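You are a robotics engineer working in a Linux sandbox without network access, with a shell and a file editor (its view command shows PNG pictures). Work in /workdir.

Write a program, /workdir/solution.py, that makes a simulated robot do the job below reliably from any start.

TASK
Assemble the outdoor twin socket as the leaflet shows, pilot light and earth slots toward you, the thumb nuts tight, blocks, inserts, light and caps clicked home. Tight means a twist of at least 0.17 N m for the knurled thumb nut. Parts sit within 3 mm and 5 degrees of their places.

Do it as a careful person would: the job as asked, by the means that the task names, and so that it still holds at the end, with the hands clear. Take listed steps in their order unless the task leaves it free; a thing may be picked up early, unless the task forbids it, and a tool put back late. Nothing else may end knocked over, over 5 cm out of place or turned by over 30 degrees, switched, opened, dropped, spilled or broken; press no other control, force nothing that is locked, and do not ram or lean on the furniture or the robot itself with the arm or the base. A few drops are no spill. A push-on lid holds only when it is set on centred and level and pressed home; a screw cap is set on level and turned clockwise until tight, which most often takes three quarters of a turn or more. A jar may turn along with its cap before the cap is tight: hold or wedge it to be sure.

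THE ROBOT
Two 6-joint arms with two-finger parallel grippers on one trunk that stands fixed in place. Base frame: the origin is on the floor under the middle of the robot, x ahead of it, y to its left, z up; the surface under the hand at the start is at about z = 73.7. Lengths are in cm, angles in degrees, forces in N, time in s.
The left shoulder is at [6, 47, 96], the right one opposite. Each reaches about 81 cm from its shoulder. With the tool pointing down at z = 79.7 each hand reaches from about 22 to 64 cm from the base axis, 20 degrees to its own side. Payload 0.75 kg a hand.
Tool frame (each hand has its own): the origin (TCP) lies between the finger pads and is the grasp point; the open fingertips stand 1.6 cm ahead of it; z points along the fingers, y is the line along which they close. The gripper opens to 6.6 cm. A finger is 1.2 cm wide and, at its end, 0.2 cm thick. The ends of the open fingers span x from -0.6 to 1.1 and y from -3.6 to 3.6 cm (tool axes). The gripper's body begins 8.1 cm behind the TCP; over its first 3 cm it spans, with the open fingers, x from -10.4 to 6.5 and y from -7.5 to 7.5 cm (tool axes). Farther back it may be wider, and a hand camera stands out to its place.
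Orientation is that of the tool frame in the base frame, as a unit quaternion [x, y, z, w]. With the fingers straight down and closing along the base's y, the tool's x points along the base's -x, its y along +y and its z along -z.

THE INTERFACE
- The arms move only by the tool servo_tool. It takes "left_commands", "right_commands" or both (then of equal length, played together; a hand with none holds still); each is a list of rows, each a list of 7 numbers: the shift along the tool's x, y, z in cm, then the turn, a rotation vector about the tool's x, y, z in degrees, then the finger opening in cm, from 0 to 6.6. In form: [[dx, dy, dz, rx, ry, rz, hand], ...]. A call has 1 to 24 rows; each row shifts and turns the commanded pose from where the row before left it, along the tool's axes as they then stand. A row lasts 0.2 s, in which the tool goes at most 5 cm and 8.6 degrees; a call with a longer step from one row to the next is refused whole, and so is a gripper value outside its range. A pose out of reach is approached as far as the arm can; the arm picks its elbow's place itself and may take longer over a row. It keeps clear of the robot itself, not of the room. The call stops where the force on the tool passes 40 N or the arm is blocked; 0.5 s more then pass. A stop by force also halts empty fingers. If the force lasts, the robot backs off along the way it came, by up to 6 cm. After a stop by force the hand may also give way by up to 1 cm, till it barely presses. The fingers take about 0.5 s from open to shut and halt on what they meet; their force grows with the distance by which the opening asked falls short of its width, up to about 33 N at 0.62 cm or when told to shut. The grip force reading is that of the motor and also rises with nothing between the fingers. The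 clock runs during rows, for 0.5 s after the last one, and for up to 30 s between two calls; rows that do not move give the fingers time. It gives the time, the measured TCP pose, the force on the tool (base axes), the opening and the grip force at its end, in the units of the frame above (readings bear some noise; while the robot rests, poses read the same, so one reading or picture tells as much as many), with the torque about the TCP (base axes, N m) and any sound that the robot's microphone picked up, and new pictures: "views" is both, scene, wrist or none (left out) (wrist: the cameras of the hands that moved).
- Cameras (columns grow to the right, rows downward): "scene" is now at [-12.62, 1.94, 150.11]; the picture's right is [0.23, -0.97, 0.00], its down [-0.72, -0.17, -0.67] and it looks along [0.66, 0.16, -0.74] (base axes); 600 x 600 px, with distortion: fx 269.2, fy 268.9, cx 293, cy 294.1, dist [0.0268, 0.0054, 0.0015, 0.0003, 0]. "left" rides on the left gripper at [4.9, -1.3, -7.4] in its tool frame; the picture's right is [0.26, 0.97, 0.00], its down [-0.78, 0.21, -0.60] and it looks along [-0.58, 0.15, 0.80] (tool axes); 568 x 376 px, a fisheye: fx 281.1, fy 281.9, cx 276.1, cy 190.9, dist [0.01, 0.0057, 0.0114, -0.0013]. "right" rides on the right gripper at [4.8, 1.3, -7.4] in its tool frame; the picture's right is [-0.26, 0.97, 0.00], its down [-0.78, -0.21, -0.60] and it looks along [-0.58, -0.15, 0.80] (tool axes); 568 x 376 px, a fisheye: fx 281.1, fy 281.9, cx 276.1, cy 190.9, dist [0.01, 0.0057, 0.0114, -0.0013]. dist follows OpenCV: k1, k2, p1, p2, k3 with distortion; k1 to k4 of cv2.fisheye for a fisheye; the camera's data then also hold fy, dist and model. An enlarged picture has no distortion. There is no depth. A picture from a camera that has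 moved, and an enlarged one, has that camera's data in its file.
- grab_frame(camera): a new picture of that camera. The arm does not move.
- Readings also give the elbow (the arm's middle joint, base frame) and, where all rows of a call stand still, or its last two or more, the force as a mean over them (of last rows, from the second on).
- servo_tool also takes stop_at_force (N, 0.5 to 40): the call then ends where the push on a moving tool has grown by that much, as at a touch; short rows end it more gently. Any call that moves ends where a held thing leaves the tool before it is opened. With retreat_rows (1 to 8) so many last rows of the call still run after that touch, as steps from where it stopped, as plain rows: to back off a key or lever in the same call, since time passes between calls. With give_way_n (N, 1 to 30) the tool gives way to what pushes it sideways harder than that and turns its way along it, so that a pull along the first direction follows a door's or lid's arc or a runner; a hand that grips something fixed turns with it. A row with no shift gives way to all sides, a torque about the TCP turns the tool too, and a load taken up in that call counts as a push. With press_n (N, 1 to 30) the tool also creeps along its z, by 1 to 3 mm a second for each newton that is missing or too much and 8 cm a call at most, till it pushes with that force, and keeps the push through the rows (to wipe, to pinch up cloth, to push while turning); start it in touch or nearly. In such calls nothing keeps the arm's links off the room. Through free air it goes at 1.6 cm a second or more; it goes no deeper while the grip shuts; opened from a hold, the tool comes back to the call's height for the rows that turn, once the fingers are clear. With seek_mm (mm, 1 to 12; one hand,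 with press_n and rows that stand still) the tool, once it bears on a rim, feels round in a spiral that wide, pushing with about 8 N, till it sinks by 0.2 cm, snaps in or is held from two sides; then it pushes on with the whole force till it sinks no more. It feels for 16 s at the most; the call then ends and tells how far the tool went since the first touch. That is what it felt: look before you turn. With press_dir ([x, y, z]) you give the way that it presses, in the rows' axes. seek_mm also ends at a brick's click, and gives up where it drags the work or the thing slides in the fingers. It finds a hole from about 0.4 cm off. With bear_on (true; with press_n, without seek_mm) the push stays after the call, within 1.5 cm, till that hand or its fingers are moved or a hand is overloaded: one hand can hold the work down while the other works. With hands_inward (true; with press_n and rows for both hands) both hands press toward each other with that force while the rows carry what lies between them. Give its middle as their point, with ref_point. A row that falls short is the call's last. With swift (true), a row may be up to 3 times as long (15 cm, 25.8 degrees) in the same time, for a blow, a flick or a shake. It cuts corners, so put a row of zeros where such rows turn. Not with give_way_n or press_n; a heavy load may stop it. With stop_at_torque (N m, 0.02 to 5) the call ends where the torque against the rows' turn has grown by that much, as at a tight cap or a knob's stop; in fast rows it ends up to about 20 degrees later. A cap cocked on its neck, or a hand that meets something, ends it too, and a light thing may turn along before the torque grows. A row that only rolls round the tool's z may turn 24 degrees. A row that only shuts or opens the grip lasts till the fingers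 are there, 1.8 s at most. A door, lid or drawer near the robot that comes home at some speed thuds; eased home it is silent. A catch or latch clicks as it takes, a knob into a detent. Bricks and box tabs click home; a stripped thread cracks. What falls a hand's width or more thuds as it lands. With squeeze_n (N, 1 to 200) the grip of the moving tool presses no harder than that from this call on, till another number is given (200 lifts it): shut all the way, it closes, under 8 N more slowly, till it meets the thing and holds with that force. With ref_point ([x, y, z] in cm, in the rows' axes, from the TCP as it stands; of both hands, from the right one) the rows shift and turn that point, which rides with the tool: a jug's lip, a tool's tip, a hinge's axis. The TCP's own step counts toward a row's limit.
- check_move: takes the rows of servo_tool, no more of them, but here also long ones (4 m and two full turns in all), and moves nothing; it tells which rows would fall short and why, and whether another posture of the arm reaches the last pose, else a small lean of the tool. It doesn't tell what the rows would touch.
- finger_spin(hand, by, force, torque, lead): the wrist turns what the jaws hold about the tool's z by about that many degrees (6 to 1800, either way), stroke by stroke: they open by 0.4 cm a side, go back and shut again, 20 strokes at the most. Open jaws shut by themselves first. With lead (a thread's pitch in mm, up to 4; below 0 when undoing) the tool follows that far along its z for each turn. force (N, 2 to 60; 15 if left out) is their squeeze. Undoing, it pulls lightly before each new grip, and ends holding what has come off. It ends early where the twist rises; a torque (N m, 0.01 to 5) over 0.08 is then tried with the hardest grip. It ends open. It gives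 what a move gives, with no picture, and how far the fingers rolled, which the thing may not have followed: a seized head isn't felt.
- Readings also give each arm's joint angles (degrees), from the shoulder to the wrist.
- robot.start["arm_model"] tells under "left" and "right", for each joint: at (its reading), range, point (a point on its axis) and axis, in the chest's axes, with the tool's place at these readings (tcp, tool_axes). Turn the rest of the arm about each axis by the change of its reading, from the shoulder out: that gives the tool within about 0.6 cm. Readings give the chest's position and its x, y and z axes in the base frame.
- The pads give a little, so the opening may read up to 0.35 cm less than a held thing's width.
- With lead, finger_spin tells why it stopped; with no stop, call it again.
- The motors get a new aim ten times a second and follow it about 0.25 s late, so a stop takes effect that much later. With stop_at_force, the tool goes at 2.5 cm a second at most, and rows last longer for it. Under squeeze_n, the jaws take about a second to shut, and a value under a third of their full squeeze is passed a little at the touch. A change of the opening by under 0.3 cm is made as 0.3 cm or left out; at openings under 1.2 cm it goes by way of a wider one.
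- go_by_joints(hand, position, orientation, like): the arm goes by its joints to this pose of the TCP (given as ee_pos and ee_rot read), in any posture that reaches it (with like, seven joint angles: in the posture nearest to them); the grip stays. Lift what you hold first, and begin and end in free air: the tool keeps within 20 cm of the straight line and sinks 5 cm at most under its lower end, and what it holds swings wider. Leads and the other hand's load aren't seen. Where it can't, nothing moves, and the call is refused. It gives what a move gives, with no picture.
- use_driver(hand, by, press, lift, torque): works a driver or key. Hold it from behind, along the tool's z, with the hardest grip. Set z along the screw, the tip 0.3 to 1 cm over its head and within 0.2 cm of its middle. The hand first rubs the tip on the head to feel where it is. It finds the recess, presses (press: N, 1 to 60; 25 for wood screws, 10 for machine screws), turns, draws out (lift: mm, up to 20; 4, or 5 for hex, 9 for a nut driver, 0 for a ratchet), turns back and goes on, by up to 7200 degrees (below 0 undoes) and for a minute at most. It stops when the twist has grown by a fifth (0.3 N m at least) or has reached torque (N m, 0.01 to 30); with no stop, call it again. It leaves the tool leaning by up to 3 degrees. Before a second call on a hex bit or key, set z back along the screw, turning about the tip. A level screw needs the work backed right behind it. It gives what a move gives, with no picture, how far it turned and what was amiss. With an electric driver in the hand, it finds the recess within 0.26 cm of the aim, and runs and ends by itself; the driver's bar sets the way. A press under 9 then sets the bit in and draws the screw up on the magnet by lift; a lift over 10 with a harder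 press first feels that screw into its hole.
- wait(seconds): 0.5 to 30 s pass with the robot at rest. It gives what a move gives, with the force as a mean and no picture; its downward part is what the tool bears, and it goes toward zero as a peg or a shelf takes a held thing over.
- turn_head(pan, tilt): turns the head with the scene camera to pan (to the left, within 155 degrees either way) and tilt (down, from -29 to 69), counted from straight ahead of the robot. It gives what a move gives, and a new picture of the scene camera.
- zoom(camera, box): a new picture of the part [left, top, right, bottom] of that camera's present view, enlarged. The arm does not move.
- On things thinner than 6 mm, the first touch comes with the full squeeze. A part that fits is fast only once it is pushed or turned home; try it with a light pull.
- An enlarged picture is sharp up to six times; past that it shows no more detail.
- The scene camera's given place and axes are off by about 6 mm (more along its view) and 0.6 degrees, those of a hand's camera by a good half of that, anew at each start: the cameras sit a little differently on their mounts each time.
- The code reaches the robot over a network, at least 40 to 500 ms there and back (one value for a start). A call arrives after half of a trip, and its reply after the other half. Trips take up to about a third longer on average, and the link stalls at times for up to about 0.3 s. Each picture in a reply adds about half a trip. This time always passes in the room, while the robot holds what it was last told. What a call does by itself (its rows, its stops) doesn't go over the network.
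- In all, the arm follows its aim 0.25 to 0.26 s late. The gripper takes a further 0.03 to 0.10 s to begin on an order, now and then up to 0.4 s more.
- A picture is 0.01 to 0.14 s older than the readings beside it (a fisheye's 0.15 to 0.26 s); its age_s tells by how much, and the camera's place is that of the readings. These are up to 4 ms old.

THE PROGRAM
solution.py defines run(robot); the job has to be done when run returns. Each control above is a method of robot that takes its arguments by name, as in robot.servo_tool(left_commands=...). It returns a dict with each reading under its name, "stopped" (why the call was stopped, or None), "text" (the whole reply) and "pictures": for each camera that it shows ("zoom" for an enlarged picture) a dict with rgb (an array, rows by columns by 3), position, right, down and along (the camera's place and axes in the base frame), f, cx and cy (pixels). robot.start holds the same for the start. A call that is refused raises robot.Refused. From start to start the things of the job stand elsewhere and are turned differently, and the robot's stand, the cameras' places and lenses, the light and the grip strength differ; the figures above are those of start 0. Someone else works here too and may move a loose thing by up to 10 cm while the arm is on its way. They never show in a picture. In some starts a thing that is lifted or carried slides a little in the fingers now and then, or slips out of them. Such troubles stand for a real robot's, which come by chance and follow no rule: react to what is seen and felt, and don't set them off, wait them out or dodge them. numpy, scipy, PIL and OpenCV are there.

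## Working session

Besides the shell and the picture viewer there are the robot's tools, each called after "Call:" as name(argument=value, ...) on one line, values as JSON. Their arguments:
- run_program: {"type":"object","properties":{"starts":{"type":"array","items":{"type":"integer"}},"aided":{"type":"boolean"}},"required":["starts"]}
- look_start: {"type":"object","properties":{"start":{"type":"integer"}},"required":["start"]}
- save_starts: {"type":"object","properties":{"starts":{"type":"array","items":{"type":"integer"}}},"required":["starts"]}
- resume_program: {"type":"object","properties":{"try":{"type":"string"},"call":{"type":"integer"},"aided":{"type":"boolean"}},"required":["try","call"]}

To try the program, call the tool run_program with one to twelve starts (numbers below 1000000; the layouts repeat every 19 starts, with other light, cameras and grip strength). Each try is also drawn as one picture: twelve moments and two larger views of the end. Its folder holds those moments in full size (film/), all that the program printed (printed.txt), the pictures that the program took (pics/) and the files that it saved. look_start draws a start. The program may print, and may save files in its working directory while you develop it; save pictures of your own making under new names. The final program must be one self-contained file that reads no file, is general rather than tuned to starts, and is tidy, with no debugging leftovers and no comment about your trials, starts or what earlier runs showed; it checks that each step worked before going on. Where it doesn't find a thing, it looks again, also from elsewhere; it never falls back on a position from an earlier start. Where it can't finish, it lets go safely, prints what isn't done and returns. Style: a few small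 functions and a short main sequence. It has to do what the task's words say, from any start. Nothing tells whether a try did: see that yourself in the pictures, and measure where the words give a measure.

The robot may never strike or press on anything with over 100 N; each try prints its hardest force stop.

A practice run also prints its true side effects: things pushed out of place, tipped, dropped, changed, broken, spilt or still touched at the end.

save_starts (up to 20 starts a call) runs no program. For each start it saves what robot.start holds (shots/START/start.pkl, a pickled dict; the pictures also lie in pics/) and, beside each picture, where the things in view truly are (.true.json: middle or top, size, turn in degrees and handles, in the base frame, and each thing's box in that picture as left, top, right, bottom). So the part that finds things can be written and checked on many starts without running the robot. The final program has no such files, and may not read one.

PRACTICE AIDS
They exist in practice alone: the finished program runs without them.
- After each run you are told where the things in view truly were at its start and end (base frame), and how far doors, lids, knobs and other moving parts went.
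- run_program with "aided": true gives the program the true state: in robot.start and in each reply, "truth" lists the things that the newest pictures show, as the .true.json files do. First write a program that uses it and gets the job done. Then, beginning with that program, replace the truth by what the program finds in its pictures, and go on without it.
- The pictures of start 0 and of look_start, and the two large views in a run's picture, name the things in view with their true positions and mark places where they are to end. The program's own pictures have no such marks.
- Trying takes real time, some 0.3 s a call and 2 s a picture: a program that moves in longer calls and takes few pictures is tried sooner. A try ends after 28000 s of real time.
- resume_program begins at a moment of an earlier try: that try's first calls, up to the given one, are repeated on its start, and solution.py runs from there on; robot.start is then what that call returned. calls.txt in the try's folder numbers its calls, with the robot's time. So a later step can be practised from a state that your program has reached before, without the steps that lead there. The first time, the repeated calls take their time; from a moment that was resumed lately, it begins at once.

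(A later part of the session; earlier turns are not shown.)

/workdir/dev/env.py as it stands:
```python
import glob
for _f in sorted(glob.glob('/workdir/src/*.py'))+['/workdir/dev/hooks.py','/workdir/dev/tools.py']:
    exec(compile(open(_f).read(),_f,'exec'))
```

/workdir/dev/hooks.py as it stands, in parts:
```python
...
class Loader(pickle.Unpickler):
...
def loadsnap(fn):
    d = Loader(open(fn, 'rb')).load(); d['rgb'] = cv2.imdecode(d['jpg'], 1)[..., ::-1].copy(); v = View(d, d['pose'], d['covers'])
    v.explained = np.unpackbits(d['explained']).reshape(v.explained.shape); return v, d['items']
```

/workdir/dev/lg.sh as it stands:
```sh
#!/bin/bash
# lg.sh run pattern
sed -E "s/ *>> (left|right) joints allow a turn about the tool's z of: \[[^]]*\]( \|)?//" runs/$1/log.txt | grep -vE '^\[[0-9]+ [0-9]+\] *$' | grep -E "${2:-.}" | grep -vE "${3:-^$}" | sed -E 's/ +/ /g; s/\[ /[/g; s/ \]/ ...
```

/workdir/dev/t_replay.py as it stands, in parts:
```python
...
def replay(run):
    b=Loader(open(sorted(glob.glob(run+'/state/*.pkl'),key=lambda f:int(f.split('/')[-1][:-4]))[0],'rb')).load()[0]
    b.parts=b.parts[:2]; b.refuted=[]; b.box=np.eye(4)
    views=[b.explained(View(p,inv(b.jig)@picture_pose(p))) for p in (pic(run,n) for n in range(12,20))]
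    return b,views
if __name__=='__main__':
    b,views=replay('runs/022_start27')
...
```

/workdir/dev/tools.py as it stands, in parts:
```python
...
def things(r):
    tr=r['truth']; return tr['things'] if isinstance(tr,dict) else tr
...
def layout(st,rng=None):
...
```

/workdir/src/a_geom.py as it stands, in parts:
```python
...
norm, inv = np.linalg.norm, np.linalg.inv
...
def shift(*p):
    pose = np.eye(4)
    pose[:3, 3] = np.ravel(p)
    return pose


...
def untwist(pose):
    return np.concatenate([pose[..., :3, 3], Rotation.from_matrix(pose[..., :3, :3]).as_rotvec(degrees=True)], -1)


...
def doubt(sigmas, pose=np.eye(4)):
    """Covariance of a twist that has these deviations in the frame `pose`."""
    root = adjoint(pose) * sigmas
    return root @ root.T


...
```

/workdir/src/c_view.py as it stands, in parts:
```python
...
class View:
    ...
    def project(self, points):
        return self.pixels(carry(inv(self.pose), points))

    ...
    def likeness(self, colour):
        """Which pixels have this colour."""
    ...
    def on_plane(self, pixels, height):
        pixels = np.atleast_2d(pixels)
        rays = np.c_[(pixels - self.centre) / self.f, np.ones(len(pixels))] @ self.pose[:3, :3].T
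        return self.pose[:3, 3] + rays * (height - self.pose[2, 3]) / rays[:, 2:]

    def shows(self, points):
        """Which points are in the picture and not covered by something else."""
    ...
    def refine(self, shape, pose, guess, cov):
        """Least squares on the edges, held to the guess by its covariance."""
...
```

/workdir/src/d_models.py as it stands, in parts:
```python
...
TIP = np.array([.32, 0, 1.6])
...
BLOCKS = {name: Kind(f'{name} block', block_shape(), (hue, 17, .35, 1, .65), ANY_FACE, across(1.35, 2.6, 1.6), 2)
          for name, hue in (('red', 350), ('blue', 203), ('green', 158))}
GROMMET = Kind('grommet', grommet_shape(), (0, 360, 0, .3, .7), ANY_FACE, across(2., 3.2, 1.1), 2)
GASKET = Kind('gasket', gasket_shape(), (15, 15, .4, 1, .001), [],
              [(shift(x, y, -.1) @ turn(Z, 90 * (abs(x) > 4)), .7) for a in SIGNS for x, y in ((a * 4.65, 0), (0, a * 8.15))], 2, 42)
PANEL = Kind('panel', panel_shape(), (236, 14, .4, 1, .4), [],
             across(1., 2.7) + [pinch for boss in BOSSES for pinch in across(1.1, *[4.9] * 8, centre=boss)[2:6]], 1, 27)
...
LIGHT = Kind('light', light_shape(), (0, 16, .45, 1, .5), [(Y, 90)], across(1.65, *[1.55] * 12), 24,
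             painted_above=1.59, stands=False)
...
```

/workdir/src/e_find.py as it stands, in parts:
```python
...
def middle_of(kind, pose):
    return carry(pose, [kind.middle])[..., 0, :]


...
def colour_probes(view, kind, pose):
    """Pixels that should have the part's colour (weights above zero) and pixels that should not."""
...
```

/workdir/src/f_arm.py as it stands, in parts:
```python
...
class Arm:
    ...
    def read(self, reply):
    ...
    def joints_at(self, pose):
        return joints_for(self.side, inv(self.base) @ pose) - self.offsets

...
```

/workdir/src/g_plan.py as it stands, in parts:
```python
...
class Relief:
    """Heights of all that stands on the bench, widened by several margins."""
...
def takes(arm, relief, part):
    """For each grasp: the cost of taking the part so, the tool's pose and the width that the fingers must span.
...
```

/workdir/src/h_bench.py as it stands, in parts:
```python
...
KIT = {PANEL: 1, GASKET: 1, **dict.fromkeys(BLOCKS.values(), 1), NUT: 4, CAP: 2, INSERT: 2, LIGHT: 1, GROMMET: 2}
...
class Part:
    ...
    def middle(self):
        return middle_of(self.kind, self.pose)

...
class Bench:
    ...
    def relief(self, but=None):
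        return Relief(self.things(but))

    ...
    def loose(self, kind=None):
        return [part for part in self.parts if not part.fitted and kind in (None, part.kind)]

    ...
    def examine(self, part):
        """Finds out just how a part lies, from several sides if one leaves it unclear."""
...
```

View /tmp/m.png

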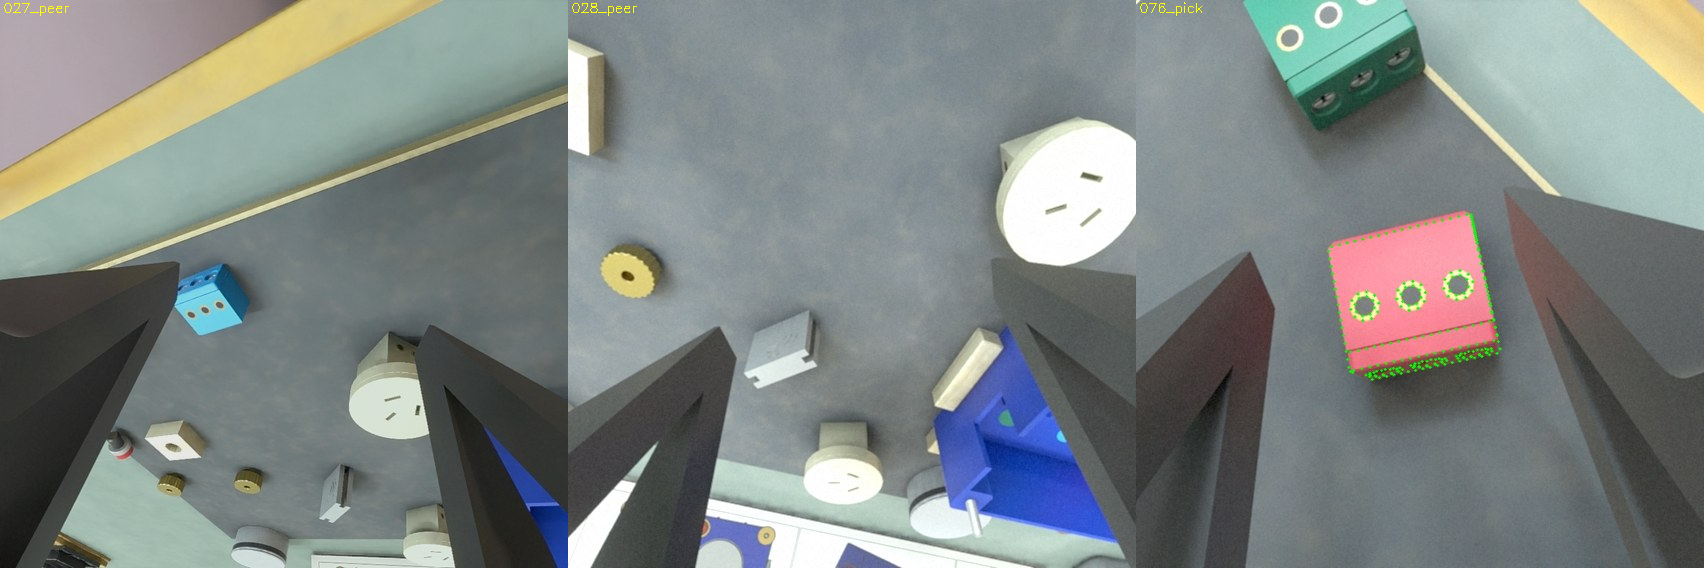

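```bash
cd /workdir && ls runs/022_start27/pics/*.png | xargs -n1 basename | tr '\n' ' '; for n in 005 006 007 008 009 010 011 012 013 014 015 016 017 018; do python3 -c "
import json;d=json.load(open('runs/022_start27/pics/${n}_zoom.json'));print($n.0,d['f'],d['cx'],d['cy'])"; done
```

```text
000_left.png 000_right.png 000_scene.png 004_scene.png 005_zoom.png 006_zoom.png 007_zoom.png 008_zoom.png 009_zoom.png 010_zoom.png 011_zoom.png 012_zoom.png 013_zoom.png 014_zoom.png 015_zoom.png 016_zoom.png 017_zoom.png 018_zoom.png 020_zoom.png 021_zoom.png 026_zoom.png 030_zoom.png 035_zoom.png 039_zoom.png 044_zoom.png 048_zoom.png 056_zoom.png 060_zoom.png 064_zoom.png 068_zoom.png 071_zoom.png 075_zoom.png 078_zoom.png 086_zoom.png 090_zoom.png 097_zoom.png 099_zoom.png 102_zoom.png 104_zoom.png 106_zoom.png 109_zoom.png 111_zoom.png 113_zoom.png 116_zoom.png 118_zoom.png 125_zoom.png 129_zoom.png 131_zoom.png 135_zoom.png 138_zoom.png 141_zoom.png 143_zoom.png 145_zoom.png 148_zoom.png 150_zoom.png 154_zoom.png 158_zoom.png 163_zoom.png 169_zoom.png 181_zoom.png 184_zoom.png 192_zoom.png 197_zoom.png 209_zoom.png 212_zoom.png 218_zoom.png 221_zoom.png 228_zoom.png 233_zoom.png 238_zoom.png 242_zoom.png 255_zoom.png 258_zoom.png 264_zoom.png 268_zoom.png 272_zoom.png 282_zoom.png 288_zoom.png 292_zoom.png 302_zoom.png 305_zoom.png 316_zoom.png 319_zoom.png 329_zoom.png 333_zoom.png 338_zoom.png 341_zoom.png 348_zoom.png 351_zoom.png 357_zoom.png 361_zoom.png 374_zoom.png 377_zoom.png 382_zoom.png 386_zoom.png 389_zoom.png 399_zoom.png 405_zoom.png 408_zoom.png 413_zoom.png 418_zoom.png 430_zoom.png 433_zoom.png 438_zoom.png 443_zoom.png 446_zoom.png 454_zoom.png 460_zoom.png 464_zoom.png 470_zoom.png 473_zoom.png 480_zoom.png 486_zoom.png 493_zoom.png 497_zoom.png 500_zoom.png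 508_zoom.png 512_zoom.png 515_zoom.png 522_zoom.png 526_zoom.png 529_zoom.png 536_zoom.png 5.0 608.9 301.1 314.2
6.0 1738.2 395.6 360.7
7.0 1742.4 897.7 714.6
8.0 1736.9 825.0 384.6
9.0 1741.0 84.3 648.9
10.0 962.4 271.9 454.0
11.0 1512.2 759.1 277.4
12.0 615.5 333.3 309.2
13.0 1552.7 -184.6 236.5
14.0 1474.6 183.3 219.4
15.0 1486.6 537.6 200.9
16.0 1555.0 891.2 177.8
17.0 1738.2 -159.8 498.3
18.0 1687.6 204.1 472.2
```

```bash
cd /workdir && sed -i "s/for n in range(12,20))/for n in range(13,21) if os.path.exists(f'{run}\/pics\/{n:03d}_zoom.png'))/" dev/t_replay.py && python dev/t_replay.py
```

```text
[(np.float32(0.24), array([ -9.819, -11.681,   1.69 ])), (np.float32(0.23), array([ -9.819, -11.422,   1.69 ])), (np.float32(0.22), array([ -9.819, -11.422,   1.69 ])), (np.float32(0.2), array([ -9.819, -11.422,   1.69 ]))]
0.12669517798252308 0.8822217028871674 268 [ -9.802 -11.6     1.696] 0.06919392757000796
0.11165824856730815 0.642515768674622 250 [ -9.806 -11.595   1.704] 0.12268330448604277
0.0944243390203015 0.6002658628162343 250 [ -9.807 -11.596   1.706] 0.10162315069955513
-0.029316466139276742 0.287549466878376 273 [-11.249  -9.517   1.931] 68.02992346775505
-0.08605109263171794 0.2033013191371995 257 [-11.118  -8.585   1.877] 67.89840193022751
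-0.14852638094597834 0.30210834142259985 257 [-10.893  -8.245   1.888] 67.89669646476626
[[142.779   0.071 230.543]
 [141.419   0.081 230.651]
 [140.358   0.081 231.807]
 [140.649   0.079 232.376]
 [143.269   0.086 232.785]
 [141.682   0.081 230.891]
 [142.951   0.081 232.141]
 [140.538   0.084 231.602]
 [137.018   0.083 233.932]
 [140.181   0.085 232.182]
 [110.597   0.092 212.496]
 [ 86.629   0.16  181.973]]
```

View /tmp/m.png

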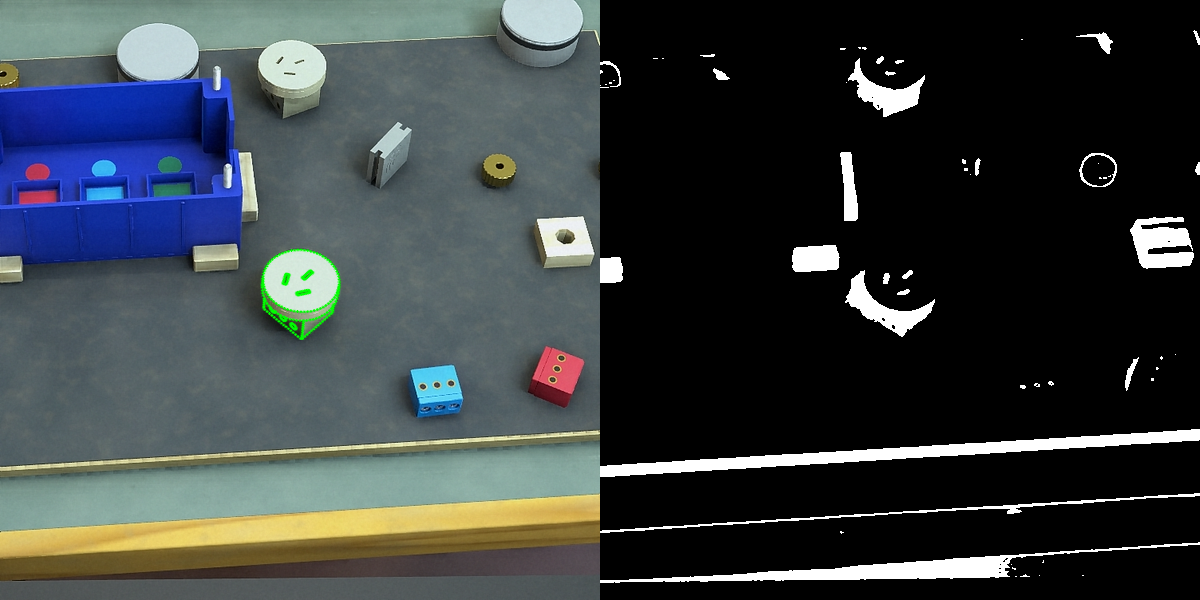

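```bash
cd /workdir && cat > dev/t_col.py <<'EOF'
exec(open('/workdir/dev/t_replay.py').read().split("if __name__")[0])
def log(*a): pass
def stats(v,k,pose):
    px,w=colour_probes(v,k,pose); px=px[w>0]; ok=v.shows(v.on_plane(px,middle_of(k,pose)[2]))
    if ok.sum()<16: return None
    c,r=np.clip(px[ok],0,v.size-1).astype(int).T; hsv=cv2.cvtColor(v.tone,cv2.COLOR_RGB2HSV)[r,c]
    return np.median((hsv[:,0]-k.colour[0]+180)%360-180),np.median(hsv[:,1]),np.median(hsv[:,2]),v.likeness(k.colour)[r,c].mean()
res=collections.defaultdict(list)
for run in sorted(glob.glob('runs/02[12]_start*')):
    b=Loader(open(sorted(glob.glob(run+'/state/*.pkl'),key=lambda f:int(f.split('/')[-1][:-4]))[0],'rb')).load()[0]; parts=b.parts[2:]
    try: b,views=replay(run)
    except Exception as e: print(run,e); continue
    for p in parts:
        if p.kind in (*BLOCKS.values(),LIGHT) or p.middle[1]<-20:
            v=min(views,key=lambda v: abs(v.project([p.middle]) / v.size - .5).max()); s=stats(v,p.kind,p.pose)
            if s: res[p.kind.name,'head'].append((int(run.split('start')[1]),*s))
    for fn in sorted(glob.glob(run+'/snaps/*examine.pkl')):
        v,items=loadsnap(fn); k=next(k for k in KIT if k.shape is items[0][0]); s=stats(v,k,items[0][1])
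        if s and v.refine(k.shape,items[0][1],items[0][1],doubt([.01]*6)).match>.55: res[k.name,'hand'].append((int(run.split('start')[1]),*s))
pickle.dump(dict(res),open('/tmp/col.pkl','wb'))
for key in sorted(res):
    a=np.array(res[key]); print(key,len(a),'hue',np.percentile(a[:,1],[0,50,100]).round(),'sat',np.percentile(a[:,2],[0,50,100]).round(2),'val',np.percentile(a[:,3],[0,50,100]).round(),'worst',[(int(r[0]),round(r[1]),float(round(r[2],2)),int(r[3]),float(round(r[4],2))) for r in a[a[:,4].argsort()[:3]]])
EOF
python dev/t_col.py
```

```text
('blue block', 'hand') 47 hue [-11.  -2.   9.] sat [0.45 0.69 0.9 ] val [110. 229. 253.] worst [(40, 0, 0.7, 183, 0.79), (54, -2, 0.73, 207, 0.79), (54, 1, 0.68, 110, 0.79)]
('blue block', 'head') 14 hue [-23. -10.  -4.] sat [0.46 0.57 0.74] val [220. 239. 254.] worst [(23, -23, 0.57, 248, 0.38), (33, -18, 0.57, 223, 0.59), (42, -21, 0.48, 245, 0.67)]
('cap', 'hand') 7 hue [-159.  -62.  176.] sat [0.01 0.08 0.12] val [142. 194. 216.] worst [(33, -159, 0.07, 193, 0.96), (40, -151, 0.11, 193, 1.0), (46, 161, 0.02, 202, 1.0)]
('cap', 'head') 10 hue [-172.  -66.  173.] sat [0.02 0.05 0.12] val [219. 239. 255.] worst [(19, -100, 0.07, 237, 1.0), (40, -148, 0.12, 240, 1.0), (42, -32, 0.04, 247, 1.0)]
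('gasket', 'hand') 6 hue [-152.  -15.   52.] sat [0.05 0.08 0.11] val [70. 82. 88.] worst [(46, 52, 0.07, 72, 0.22), (46, 22, 0.08, 70, 0.22), (42, -24, 0.05, 88, 0.3)]
('green block', 'hand') 29 hue [-16.   1.  10.] sat [0.46 0.58 0.72] val [ 63. 123. 173.] worst [(40, 8, 0.52, 71, 0.71), (40, 6, 0.46, 63, 0.75), (40, 6, 0.53, 82, 0.75)]
('green block', 'head') 14 hue [-5.  2. 11.] sat [0.46 0.59 0.67] val [ 96. 162. 196.] worst [(31, 6, 0.48, 161, 0.67), (19, 8, 0.58, 153, 0.88), (22, 0, 0.62, 162, 0.88)]
('grommet', 'hand') 57 hue [-170.   34.  167.] sat [0.01 0.07 0.13] val [ 68. 150. 245.] worst [(33, 70, 0.08, 82, 0.92), (35, -155, 0.1, 109, 0.92), (40, -59, 0.13, 68, 0.96)]
('grommet', 'head') 7 hue [-160.  118.  135.] sat [0.04 0.08 0.13] val [ 93. 113. 160.] worst [(40, -158, 0.13, 129, 0.92), (37, 130, 0.07, 102, 0.96), (46, 127, 0.08, 93, 1.0)]
('insert', 'hand') 9 hue [-6.  5. 11.] sat [0.   0.15 0.19] val [149. 254. 255.] worst [(23, 10, 0.17, 254, 0.96), (40, 1, 0.19, 172, 1.0), (51, -6, 0.18, 149, 1.0)]
('insert', 'head') 11 hue [-21.   7.  10.] sat [0.01 0.07 0.25] val [207. 253. 255.] worst [(22, 10, 0.14, 252, 0.96), (40, 8, 0.06, 243, 1.0), (42, -12, 0.01, 253, 1.0)]
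('light', 'hand') 2 hue [-3. -2. -2.] sat [0.82 0.82 0.83] val [211. 214. 217.] worst [(40, -2, 0.83, 210, 1.0), (40, -3, 0.82, 216, 1.0)]
('light', 'head') 14 hue [-10.   1.  23.] sat [0.05 0.3  0.81] val [163. 198. 247.] worst [(46, 23, 0.05, 180, 0.33), (23, 12, 0.25, 203, 0.38), (42, -2, 0.15, 224, 0.42)]
('nut', 'hand') 27 hue [-17.  -2.  17.] sat [0.36 0.61 0.75] val [126. 192. 255.] worst [(19, -17, 0.36, 142, 0.5), (40, 0, 0.6, 182, 0.96), (19, -7, 0.64, 249, 1.0)]
('nut', 'head') 34 hue [-7.  1. 11.] sat [0.54 0.62 0.69] val [155. 192. 250.] worst [(19, -6, 0.62, 195, 1.0), (19, -6, 0.62, 212, 1.0), (19, -7, 0.62, 212, 1.0)]
('panel', 'hand') 5 hue [-7. -4.  1.] sat [0.67 0.74 0.8 ] val [164. 212. 233.] worst [(51, -6, 0.76, 163, 0.9), (19, 1, 0.7, 233, 0.96), (42, -2, 0.74, 226, 1.0)]
('red block', 'hand') 44 hue [-2.  3.  9.] sat [0.57 0.67 0.76] val [ 67. 211. 253.] worst [(46, -1, 0.66, 126, 0.67), (23, 5, 0.72, 168, 0.67), (54, 5, 0.66, 143, 0.75)]
('red block', 'head') 14 hue [-5.  2.  8.] sat [0.58 0.67 0.76] val [132. 235. 254.] worst [(22, 6, 0.67, 240, 0.79), (31, 8, 0.58, 248, 0.92), (46, -5, 0.76, 159, 0.96)]
```

```bash
cd /workdir && for r in 021_start42 022_start23 021_start46 022_start27 021_start51 022_start32 021_start54 022_start35; do echo $r; dev/lg.sh $r '\] jig|calibrated' | cut -c1-110;  dev/lg.sh $r 'threatened' | head -1; done; cat dev/t_plan.py; python - <<'EOF'
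import glob,re,numpy as np
m=[]
for f in glob.glob('/workdir/runs/02[12]*/log.txt'):
    last=None
    for l in open(f):
        g=re.match(r'\[(\d+) \d+\]\s+settle \[([^\]]*)\]',l)
        if g:
            n=int(g[1]); v=np.array(g[2].split(),float)
            if last==n-1: m.append((np.linalg.norm(v),f[14:25],n,v))
            last=n
        elif '>>' not in l: last=None
m.sort(key=lambda x:-x[0]); print(len(m)); [print(x) for x in m[:30] if '27' not in x[1]]
EOF
```

```text
021_start42
[10 10] jig [47.8 5.63 74.63 0.1 -0.01 5.06] 0.87 leaflet [19.2 -13. -1. 0. 0. 1.]
[39 81] calibrated left [47.7 5.88 74.16 0.04 -0.03 5.41] [-0.61 -0.03 -0.16 0.91 2. -0.47] [0.4 0.03 0.4 0.26
[60 122] calibrated right [47.92 6.33 74.11 -0.01 0.03 5.31] [-1.01 -0.28 0.37 3.48 1.06 1.69] [0.07 -0.26 -0.
[66 139] threatened []
022_start23
[10 10] jig [48.59 6.31 75.61 -0.25 -0.17 5.78] 0.84 leaflet [19.2 -13. -1. 0. 0. 1.]
[40 102] calibrated left [48.29 6.43 75.31 0.02 -0.06 5.81] [0.19 0.1 -0.21 0.98 2.04 -0.16] [0.38 0.32 0.29 -
[61 155] calibrated right [47.56 6.6 75.42 0. 0.05 5.58] [-0.61 -0.4 0.37 3.53 1.08 1.81] [0.23 0.07 -0.47 -0.
[67 174] threatened [('grommet', array([8.53, -3.86, 1.59]), np.float64(inf))]
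021_start46
[10 9] jig [49.32 4.26 75.19 0.1 -0.14 3.16] 0.82 leaflet [20. -8. -1. 0. 0. -3.]
[40 76] calibrated left [48.36 4.96 75.73 -0.08 0.1 3.44] [-0.38 0.17 0.19 2.93 0.97 0.08] [-0.04 0.34 0.12 0.
[62 117] calibrated right [48.89 4.47 75.84 0.03 0.05 3.02] [-0.11 0.01 -0.01 0.49 -1.39 -4.17] [-0.12 0.06 0.
[62 117] threatened [('nut', array([10.7 , 6.69, 0.66]), np.float64(2.1)), ('cap', array([11.02, -4.13, 1.23]), np.float64(9.7))]
022_start27
[10 9] jig [47.94 5.05 73.74 -0.22 0.27 3.76] 0.88 leaflet [20. -8. -1. 0. 0. -3.]
[40 83] calibrated left [48.61 5.18 74.65 -0.11 0.14 3.81] [-0.04 0.18 0.07 2.91 0.97 0.09] [-0.02 0.31 -0.67 
[61 125] calibrated right [48.3 4.93 74.57 0.02 0.08 3.86] [0.51 0.14 -0.07 0.42 -1.38 -4.33] [-0.09 -0.28 -0.
[123 275] threatened [('nut', array([10.69, 6.7 , 0.66]), np.float64(2.5)), ('cap', array([11. , -4.11, 1.21]), np.float64(13.1))]
021_start51
[10 10] jig [49.34 0.82 75.74 -0.04 -0.1 3.76] 0.87 leaflet [21.2 -13. -1. 0. 0. 6.]
[39 86] calibrated left [49.93 1.12 75.4 0.01 0.04 3.85] [-0.8 0.16 -0.31 1.14 -1.7 -3.2] [0.37 0.01 -0.22 0.1
[60 131] calibrated right [50.56 1.79 75.34 0.01 0. 4.08] [-0.52 0.13 -0.41 2.51 -2.82 2.9] [-0.47 -0.3 -0.05 
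[80 165] threatened [('nut', array([11.12, 3. , 0.64]), np.float64(8.9)), ('insert', array([12.82, -3.31, 1.7]), np.float64(14.3))]
022_start32
[10 9] jig [50.17 0.63 75.23 -0.28 -0.41 3.86] 0.87 leaflet [21.6 -13. -1. 0. 0. 7.]
[38 84] calibrated left [50.18 1.3 74.97 -0. 0.02 3.78] [-0.47 0.3 -0.32 1.07 -1.72 -2.94] [-0.18 0.35 0.05 0.
[58 125] calibrated right [50.57 1.8 75.08 -0. -0.05 3.74] [-0.46 0.07 -0.4 2.53 -2.87 3.31] [-0.22 -0.13 -0.0
[58 125] threatened [('nut', array([11.13, 3. , 0.64]), np.float64(12.2)), ('insert', array([12.85, -3.3 , 1.68]), np.float64(16.7))]
021_start54
[10 10] jig [49.64 2.62 75.07 -0.27 -0.05 1.7] 0.83 leaflet [22.4 -8. -1. 0. 0. -6.]
[38 76] calibrated left [48.17 3.13 75.08 0.05 0.16 1.64] [0.98 -0.04 0.14 -4.11 0.75 0.1] [-0.14 0.06 -0.27 -
[58 117] calibrated right [48.78 3.73 75.27 -0. 0.01 1.53] [-1.17 -0.19 0.08 2.92 0.49 -0.33] [-0. 0.34 -0.36 
[58 117] threatened [('cap', array([10.19, -7.75, 1.26]), np.float64(8.5)), ('insert', array([10.13, 1.79, 1.7]), np.float64(3.0))]
022_start35
[10 10] jig [49.62 4.02 76. 0.24 -0.58 2.] 0.86 leaflet [22.4 -8. -1. 0. 0. -6.]
[38 93] calibrated left [48.39 3.37 75.38 0.02 0.16 2.12] [1.32 -0.35 0.34 -4.08 0.7 -0.08] [0.37 0.2 0.1 -0.1
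[58 141] calibrated right [48.56 3.88 75.47 -0.01 0.03 1.95] [-0.96 -0.26 0.07 2.91 0.52 -0.53] [0.11 -0.02 0.
[58 141] threatened [('cap', array([10.23, -7.74, 1.21]), np.float64(9.2)), ('insert', array([10.14, 1.79, 1.68]), np.float64(3.0))]
exec(open('/workdir/dev/env.py').read())
def log(*a): pass
seed=int(sys.argv[1])
class Hold(Hold):
    def __init__(s,b,part,plan):
        global line,total
        k=part.kind; s.bench,s.arm,s.part,s.width,s.grasp=b,plan.arm,part,k.widths[plan.index],k.grasps[plan.index]
        s.at=part.middle[:2].round(); take=takes(s.arm,b.relief(part),part)[0][plan.index]; line+=s.arm.side[0]; total+=1
        if take>5.5: line+='(take %.0f t%d)'%(take,angle(-Z,(part.pose@plan.tool)[:3,2]))
    def put_down(s,pose):
        global line
        c=s.costs_at(pose[None])[0]; s.part.pose=pose
        if line.count(':')==1: line+='%s%s>%s'%(s.part.kind.name[:3],s.at,pose[:2,3].round())
        if c>5.5 and s.part.kind is not NUT: line+='(put %.0f t%d)'%(c,angle(-Z,(pose@s.grasp)[:3,2]))
reach_for=lambda *a:0
Bench.confirm=lambda s,p:0
def recover(b,why):
    global line; line+='!'
for st in map(int,sys.argv[2:]):
    b=layout(st,np.random.default_rng(seed*100+st) if seed else None); line='clear:'; total=0; t0=time.time()
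    clear_the_back(b)
    for step in STEPS:
        k=step.kind; part=b.nearest(k,step.goal); line+=' '+k.name[:2]+':'
        try:
            if np.isinf(take_cost(b,part)): line+='N'; set_aside(b,sorted(b.loose(),key=lambda o:norm(o.middle-part.middle))[1])
            h,g=fetch(b,part,step.goal@k.twins); h.put_down(g)
        except Setback: line+='NOWAY%s'%part.middle.round()
        part.pose,part.fitted=step.goal,True
    print(st,total,'%.0fs'%(time.time()-t0),line,flush=True)
808
(np.float64(16.922012291686826), '021_start51', 204, array([-6.79, 15.5 ,  0.02]))
(np.float64(16.896949428817027), '021_start51', 202, array([-6.56, 15.57, -0.22]))
(np.float64(16.719691982808772), '021_start51', 203, array([-6.65, 15.34, -0.1 ]))
(np.float64(16.68196930820819), '021_start51', 201, array([-6.31, 15.44, -0.28]))
(np.float64(16.60450842391909), '021_start51', 205, array([-6.66, 15.21,  0.1 ]))
(np.float64(1.4082613393827157), '021_start40', 348, array([1.22, 0.18, 0.68]))
(np.float64(1.2278029157808674), '021_start40', 349, array([1.09, 0.13, 0.55]))
(np.float64(1.1552488909321663), '021_start40', 217, array([ 0.32, -0.21,  1.09]))
(np.float64(1.122051692213866), '021_start40', 218, array([ 0.42, -0.25,  1.01]))
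(np.float64(1.120758671614902), '021_start40', 219, array([ 0.44, -0.25,  1.  ]))
(np.float64(1.111080555135405), '021_start40', 220, array([ 0.46, -0.25,  0.98]))
(np.float64(1.0931605554537724), '021_start40', 216, array([ 0.21, -0.22,  1.05]))
(np.float64(1.0856334556377674), '021_start40', 350, array([0.96, 0.13, 0.49]))
(np.float64(1.0768936809174803), '021_start40', 293, array([ 0.34, -0.21,  1.  ]))
(np.float64(1.07266024443903), '021_start40', 294, array([ 0.39, -0.24,  0.97]))
(np.float64(1.0482843125793688), '021_start40', 295, array([ 0.42, -0.24,  0.93]))
(np.float64(1.0147906187977893), '021_start40', 296, array([ 0.45, -0.23,  0.88]))
(np.float64(0.9815294188153506), '021_start40', 297, array([ 0.48, -0.21,  0.83]))
(np.float64(0.9373366524360391), '021_start40', 351, array([0.79, 0.12, 0.49]))
```

```bash
cd /workdir && dev/lg.sh 021_start42 'found grommet|STEP|SETBACK' | head -20;  dev/lg.sh 021_start42 'grommet|plan|gripped|place' | awk -F'[][ ]' '$2>=200 && $2<=400' | head -40; python - <<'EOF'
import glob,re,numpy as np
m=[]
for f in glob.glob('/workdir/runs/02[12]*/log.txt'):
    last=None;k=0
    for l in open(f):
        g=re.match(r'\[(\d+) \d+\]\s+settle \[([^\]]*)\]',l)
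        if g:
            n=int(g[1]); v=np.array(g[2].split(),float)
            if last==n-1: m.append((round(np.linalg.norm(v),2),f[14:25],n,v))
            last=n
        elif '>>' not in l: last=None
m.sort(key=lambda x:-x[0]); [print(x) for x in [x for x in m if '27' not in x[1] and '40' not in x[1] and x[0]<5][:12]]
EOF
```

```text
[19 10] found grommet [-4.86 -11.52 1.53] tilt 179 score 0.33
[66 139] found grommet [8.46 -3.97 1.59] tilt 179 score 0.35
[119 232] STEP 0 True
[126 249] SETBACK it is not where it was
[177 328] STEP 1 True
[251 446] STEP 2 True
[262 468] SETBACK it is not in the fingers
[294 516] STEP 3 True
[325 575] STEP 4 True
[351 620] STEP 5 True
[375 653] STEP 6 True
[380 667] SETBACK it is not where it was
[384 673] SETBACK it is not where it was
[388 678] SETBACK it is not where it was
[411 719] SETBACK it is not where it was
[575 982] STEP 7 True
[608 1034] SETBACK stopped in row 11 (right hand): the held thing left the tool; the commanded pose is now the measured one
[614 1040] SETBACK the box has tipped
[659 1113] SETBACK the box has tipped
[674 1140] SETBACK stopped in row 11 (right hand): the held thing left the tool; the commanded pose is now the measured one
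[202 367] plan right cost 9.4 take 1.5 w 2.60 tilt 45 skew [-0. -0. 0.] [30. 55. 74. 32. 83. 37.]
[208 376] gripped 2.52 of 2.60 force 32.00 off [0. -0. 0.04 -0. 0.03 -0.]
[210 378] place 39 2 7.96 [-13. 7. 0. 0. 0. 30.] [73. 56. 68. -59. 28. 77.]
[225 409] plan left cost 1.2 take 0.3 w 1.60 tilt 20 skew [0. 0. -0.] [-51. 52. 67. 0. 80. 3.]
[231 419] gripped 1.51 of 1.60 force 32.20 off [0.11 0. 0.04 -0. 0.33 -0.]
[233 421] place 1 2 0.93 [0. -4.4 0.41 0. 0. 180.] [-42. 57. 57. -18. 50. -128.]
[251 446] CHECKPOINT 3 grommet cpu 69
[256 456] #071_examine grommet tilt 0 [0.37 0.84 0.26 0.58 0.23 0.56]
[256 456] plan left cost 16.4 take 11.8 w 3.20 tilt 26 skew [4. -0. -39.] [-40. 62. 45. -5. 45. -38.]
[262 468] gripped 1.25 of 3.20 force 32.10 off [-0.13 0. -0.11 0. 0.06 -0.]
[270 480] #073_examine grommet tilt 0 [0.44 0.85 0.34 0.69 0.26 0.6]
[270 480] plan left cost 10.8 take 9.5 w 1.10 tilt 25 skew [13. 0. -5.] [-42. 64. 41. 5. 48. -48.]
[277 494] gripped 0.99 of 1.10 force 32.40 off [0. 0. -0.03 0. -0.05 -0.]
[279 495] place 0 2 1.24 [0. 8.35 2.75 0. 0. 90.] [-45. 38. 87. 24. 44. -66.]
[294 516] #081_inspect grommet 0.84 202 0.43 [0.01 -0.03 -0.06 -0.15 0.36 -0.06]
[294 516] CHECKPOINT 4 grommet cpu 78
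[300 532] #082_examine grommet tilt 0 [0.48 0.9 0.39 0.72 0.26 0.61]
[300 532] plan right cost 1.6 take 0.7 w 1.10 tilt 18 skew [0. 0. -0.] [42. 48. 73. 16. 49. 112.]
[308 547] gripped 0.99 of 1.10 force 32.30 off [0.11 0. 0.04 0. 0.26 0.]
[310 548] place 1 2 0.91 [0. -8.35 2.75 -0. -0. -90.] [52. 56. 52. -18. 59. -130.]
[325 575] #090_inspect grommet 0.86 89 0.29 [0.05 -0.02 -0.01 0.15 0.01 -0.04]
[331 591] plan left cost 1.4 take 0.3 w 0.70 tilt 3 skew [-0. -0. -0.] [-38. 20. 127. 3. 33. 43.]
[336 600] gripped 0.58 of 0.70 force 32.00 off [-0.05 0. 0.06 -0. -0. 0.]
[338 602] place 0 2 1.09 [0. 0. 5.8 0. 0. 0.] [-49. 55. 49. 1. 77. 36.]
[353 624] plan left cost 0.7 take 0.4 w 4.90 tilt 0 skew [-0. -0. 0.] [-17. 37. 91. -1. 50. 45.]
[358 633] gripped 4.90 of 4.90 force 32.40 off [-0.18 0. 0.14 0. -0.28 0.]
[360 635] place 0 1 0.30 [0. 0. 6.25 0. 0. 0.] [-42. 53. 49. -1. 76. 20.]
(np.float64(0.67), '021_start19', 439, array([ 0.16,  0.28, -0.59]))
(np.float64(0.65), '021_start51', 579, array([ 0.21, -0.02,  0.61]))
(np.float64(0.6), '021_start51', 1090, array([0.05, 0.4 , 0.45]))
(np.float64(0.55), '021_start46', 344, array([ 0.11,  0.21, -0.5 ]))
(np.float64(0.53), '021_start19', 319, array([-0.28,  0.23, -0.39]))
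(np.float64(0.52), '022_start31', 186, array([-0.34,  0.13, -0.37]))
(np.float64(0.5), '021_start51', 631, array([-0.17,  0.03, -0.47]))
(np.float64(0.48), '021_start51', 454, array([-0.23, -0.03, -0.42]))
(np.float64(0.47), '021_start51', 455, array([-0.21, -0.04, -0.42]))
(np.float64(0.47), '021_start19', 271, array([ 0.21, -0.19,  0.37]))
(np.float64(0.47), '022_start31', 264, array([-0.01,  0.19, -0.43]))
(np.float64(0.46), '021_start51', 456, array([-0.19,  0.09, -0.41]))
```

```bash
cd /workdir && cat > dev/t_mc.py <<'EOF'
exec(open('/workdir/dev/env.py').read())
def log(*a): pass
for st in map(int,sys.argv[1:]):
    run=f'runs/022_start{st+19}'
    c=Loader(open(sorted(glob.glob(run+'/state/*.pkl'),key=lambda f:int(f.split('/')[-1][:-4]))[-1],'rb')).load()[0]
    b=layout(st); b.leaflet=c.leaflet; z0=np.mean([inv(a.base)[2,3] for a in c.arms])
    for p in b.loose():
        if p.middle[0]>4 and p.kind not in (PANEL,GASKET):
            out=[]; t0=time.time()
            for z,dx in ((74,.5),(76,.5),(75,0),(74,0),(76,0),(75,1.)):
                for a,ca in zip(b.arms,c.arms): a.base=shift(-dx,0,z0-z)@ca.base; a.offsets=ca.offsets
                r=Relief([t for t in b.things(p) if not any(t[1] is q.pose for q in b.parts[2:])])
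                out.append(min(takes(a,r,p)[0].min() for a in b.arms))
                if len(out)==2 and max(out)<7: break
            if len(out)>2: print(st,p.kind.name,p.middle.round(1),np.round(out,1),'%.0fs'%(time.time()-t0),flush=True)
EOF
python dev/t_mc.py 3 4 8 12 & python dev/t_mc.py 13 14 16 18; wait
```

```text
13 nut [11.1  3.   0.6] [13.4 12.8 12.2 12.5 12.  14.4] 3s
3 grommet [10.5  1.2  1.5] [7.8 7.5 7.1 7.3 7.  8.2] 4s
13 insert [12.8 -3.3  1.7] [ inf 17.9 16.8 17.6 16.2  inf] 3s
4 grommet [ 8.6 -3.8  1.5] [10.6 10.2  9.8 10.   9.7 11.3] 5s
14 cap [12.6  3.9  1.3] [10.   9.5  8.8  9.   8.6 10.8] 3s
16 cap [10.1 -7.7  1.3] [11.7 11.1 10.1 10.4  9.9 12.7] 3s
8 cap [11.  -4.1  1.2] [14.  13.4 13.1 13.4 12.9 14.7] 3s
12 insert [10.7 -3.4  1.7] [7.1 6.7 6.4 6.6 6.2 7.6] 2s
```

```bash
cd /workdir && cat > dev/t_23.py <<'EOF'
exec(open('/workdir/dev/env.py').read())
b,lens,n,t=Loader(open('runs/022_start23/state/269.pkl','rb')).load()
v,items=loadsnap('runs/022_start23/snaps/079_examine.pkl')
p=[q for q in b.loose(GROMMET) if q.middle[0]>5][0]
q=[q for q in layout(4).loose(GROMMET) if q.middle[0]>5][0]
for pose in (items[0][1],q.pose):
  p.pose=pose; print(untwist(p.pose))
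  for r in (b.relief(p),Relief([t for t in b.things(p) if not any(t[1] is q.pose for q in b.parts[2:])])):
    for a in b.arms:
        t0=time.time(); c,T,s=takes(a,r,p); i=c.argmin(); print('  ',a.side,c[i].round(1),np.isfinite(c).sum(),s[i],untwist(inv(p.pose@p.kind.grasps[i]@shift(TIP))@T[i]@shift(TIP)).round(1),a.joints_at(T[i]).round(),'%.1fs'%(time.time()-t0))
EOF
python dev/t_23.py
```

```text
[  8.509  -3.924   0.024  -0.113  -0.007 135.87 ]
   left inf 0 3.2 [-0. -0.  0.  0.  0. -0.] [ -41.  100.   31. -181.  129.    3.] 0.4s
   right inf 0 3.2 [-0. -0.  0.  0.  0. -0.] [ 45.  99.  31. 176. 128. -85.] 0.4s
   left inf 0 3.2 [-0. -0.  0.  0.  0. -0.] [ -41.  100.   31. -181.  129.    3.] 0.3s
   right inf 0 3.2 [-0. -0.  0.  0.  0. -0.] [ 45.  99.  31. 176. 128. -85.] 0.4s
[   8.612   -3.816    0.      -0.      -0.    -133.953]
   left 9.8 5 1.1 [-0.2 -0.  -0.5 12.5  0.  -6.4] [-36.  60.  47. -19.  45.   8.] 0.3s
   right inf 0 3.2 [-0.  0.  0.  0.  0.  0.] [  46.   99.   31. -183.  128.    5.] 0.4s
   left 9.8 5 1.1 [-0.2 -0.  -0.5 12.5  0.  -6.4] [-36.  60.  47. -19.  45.   8.] 0.3s
   right inf 0 3.2 [-0.  0.  0.  0.  0.  0.] [  46.   99.   31. -183.  128.    5.] 0.4s
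```

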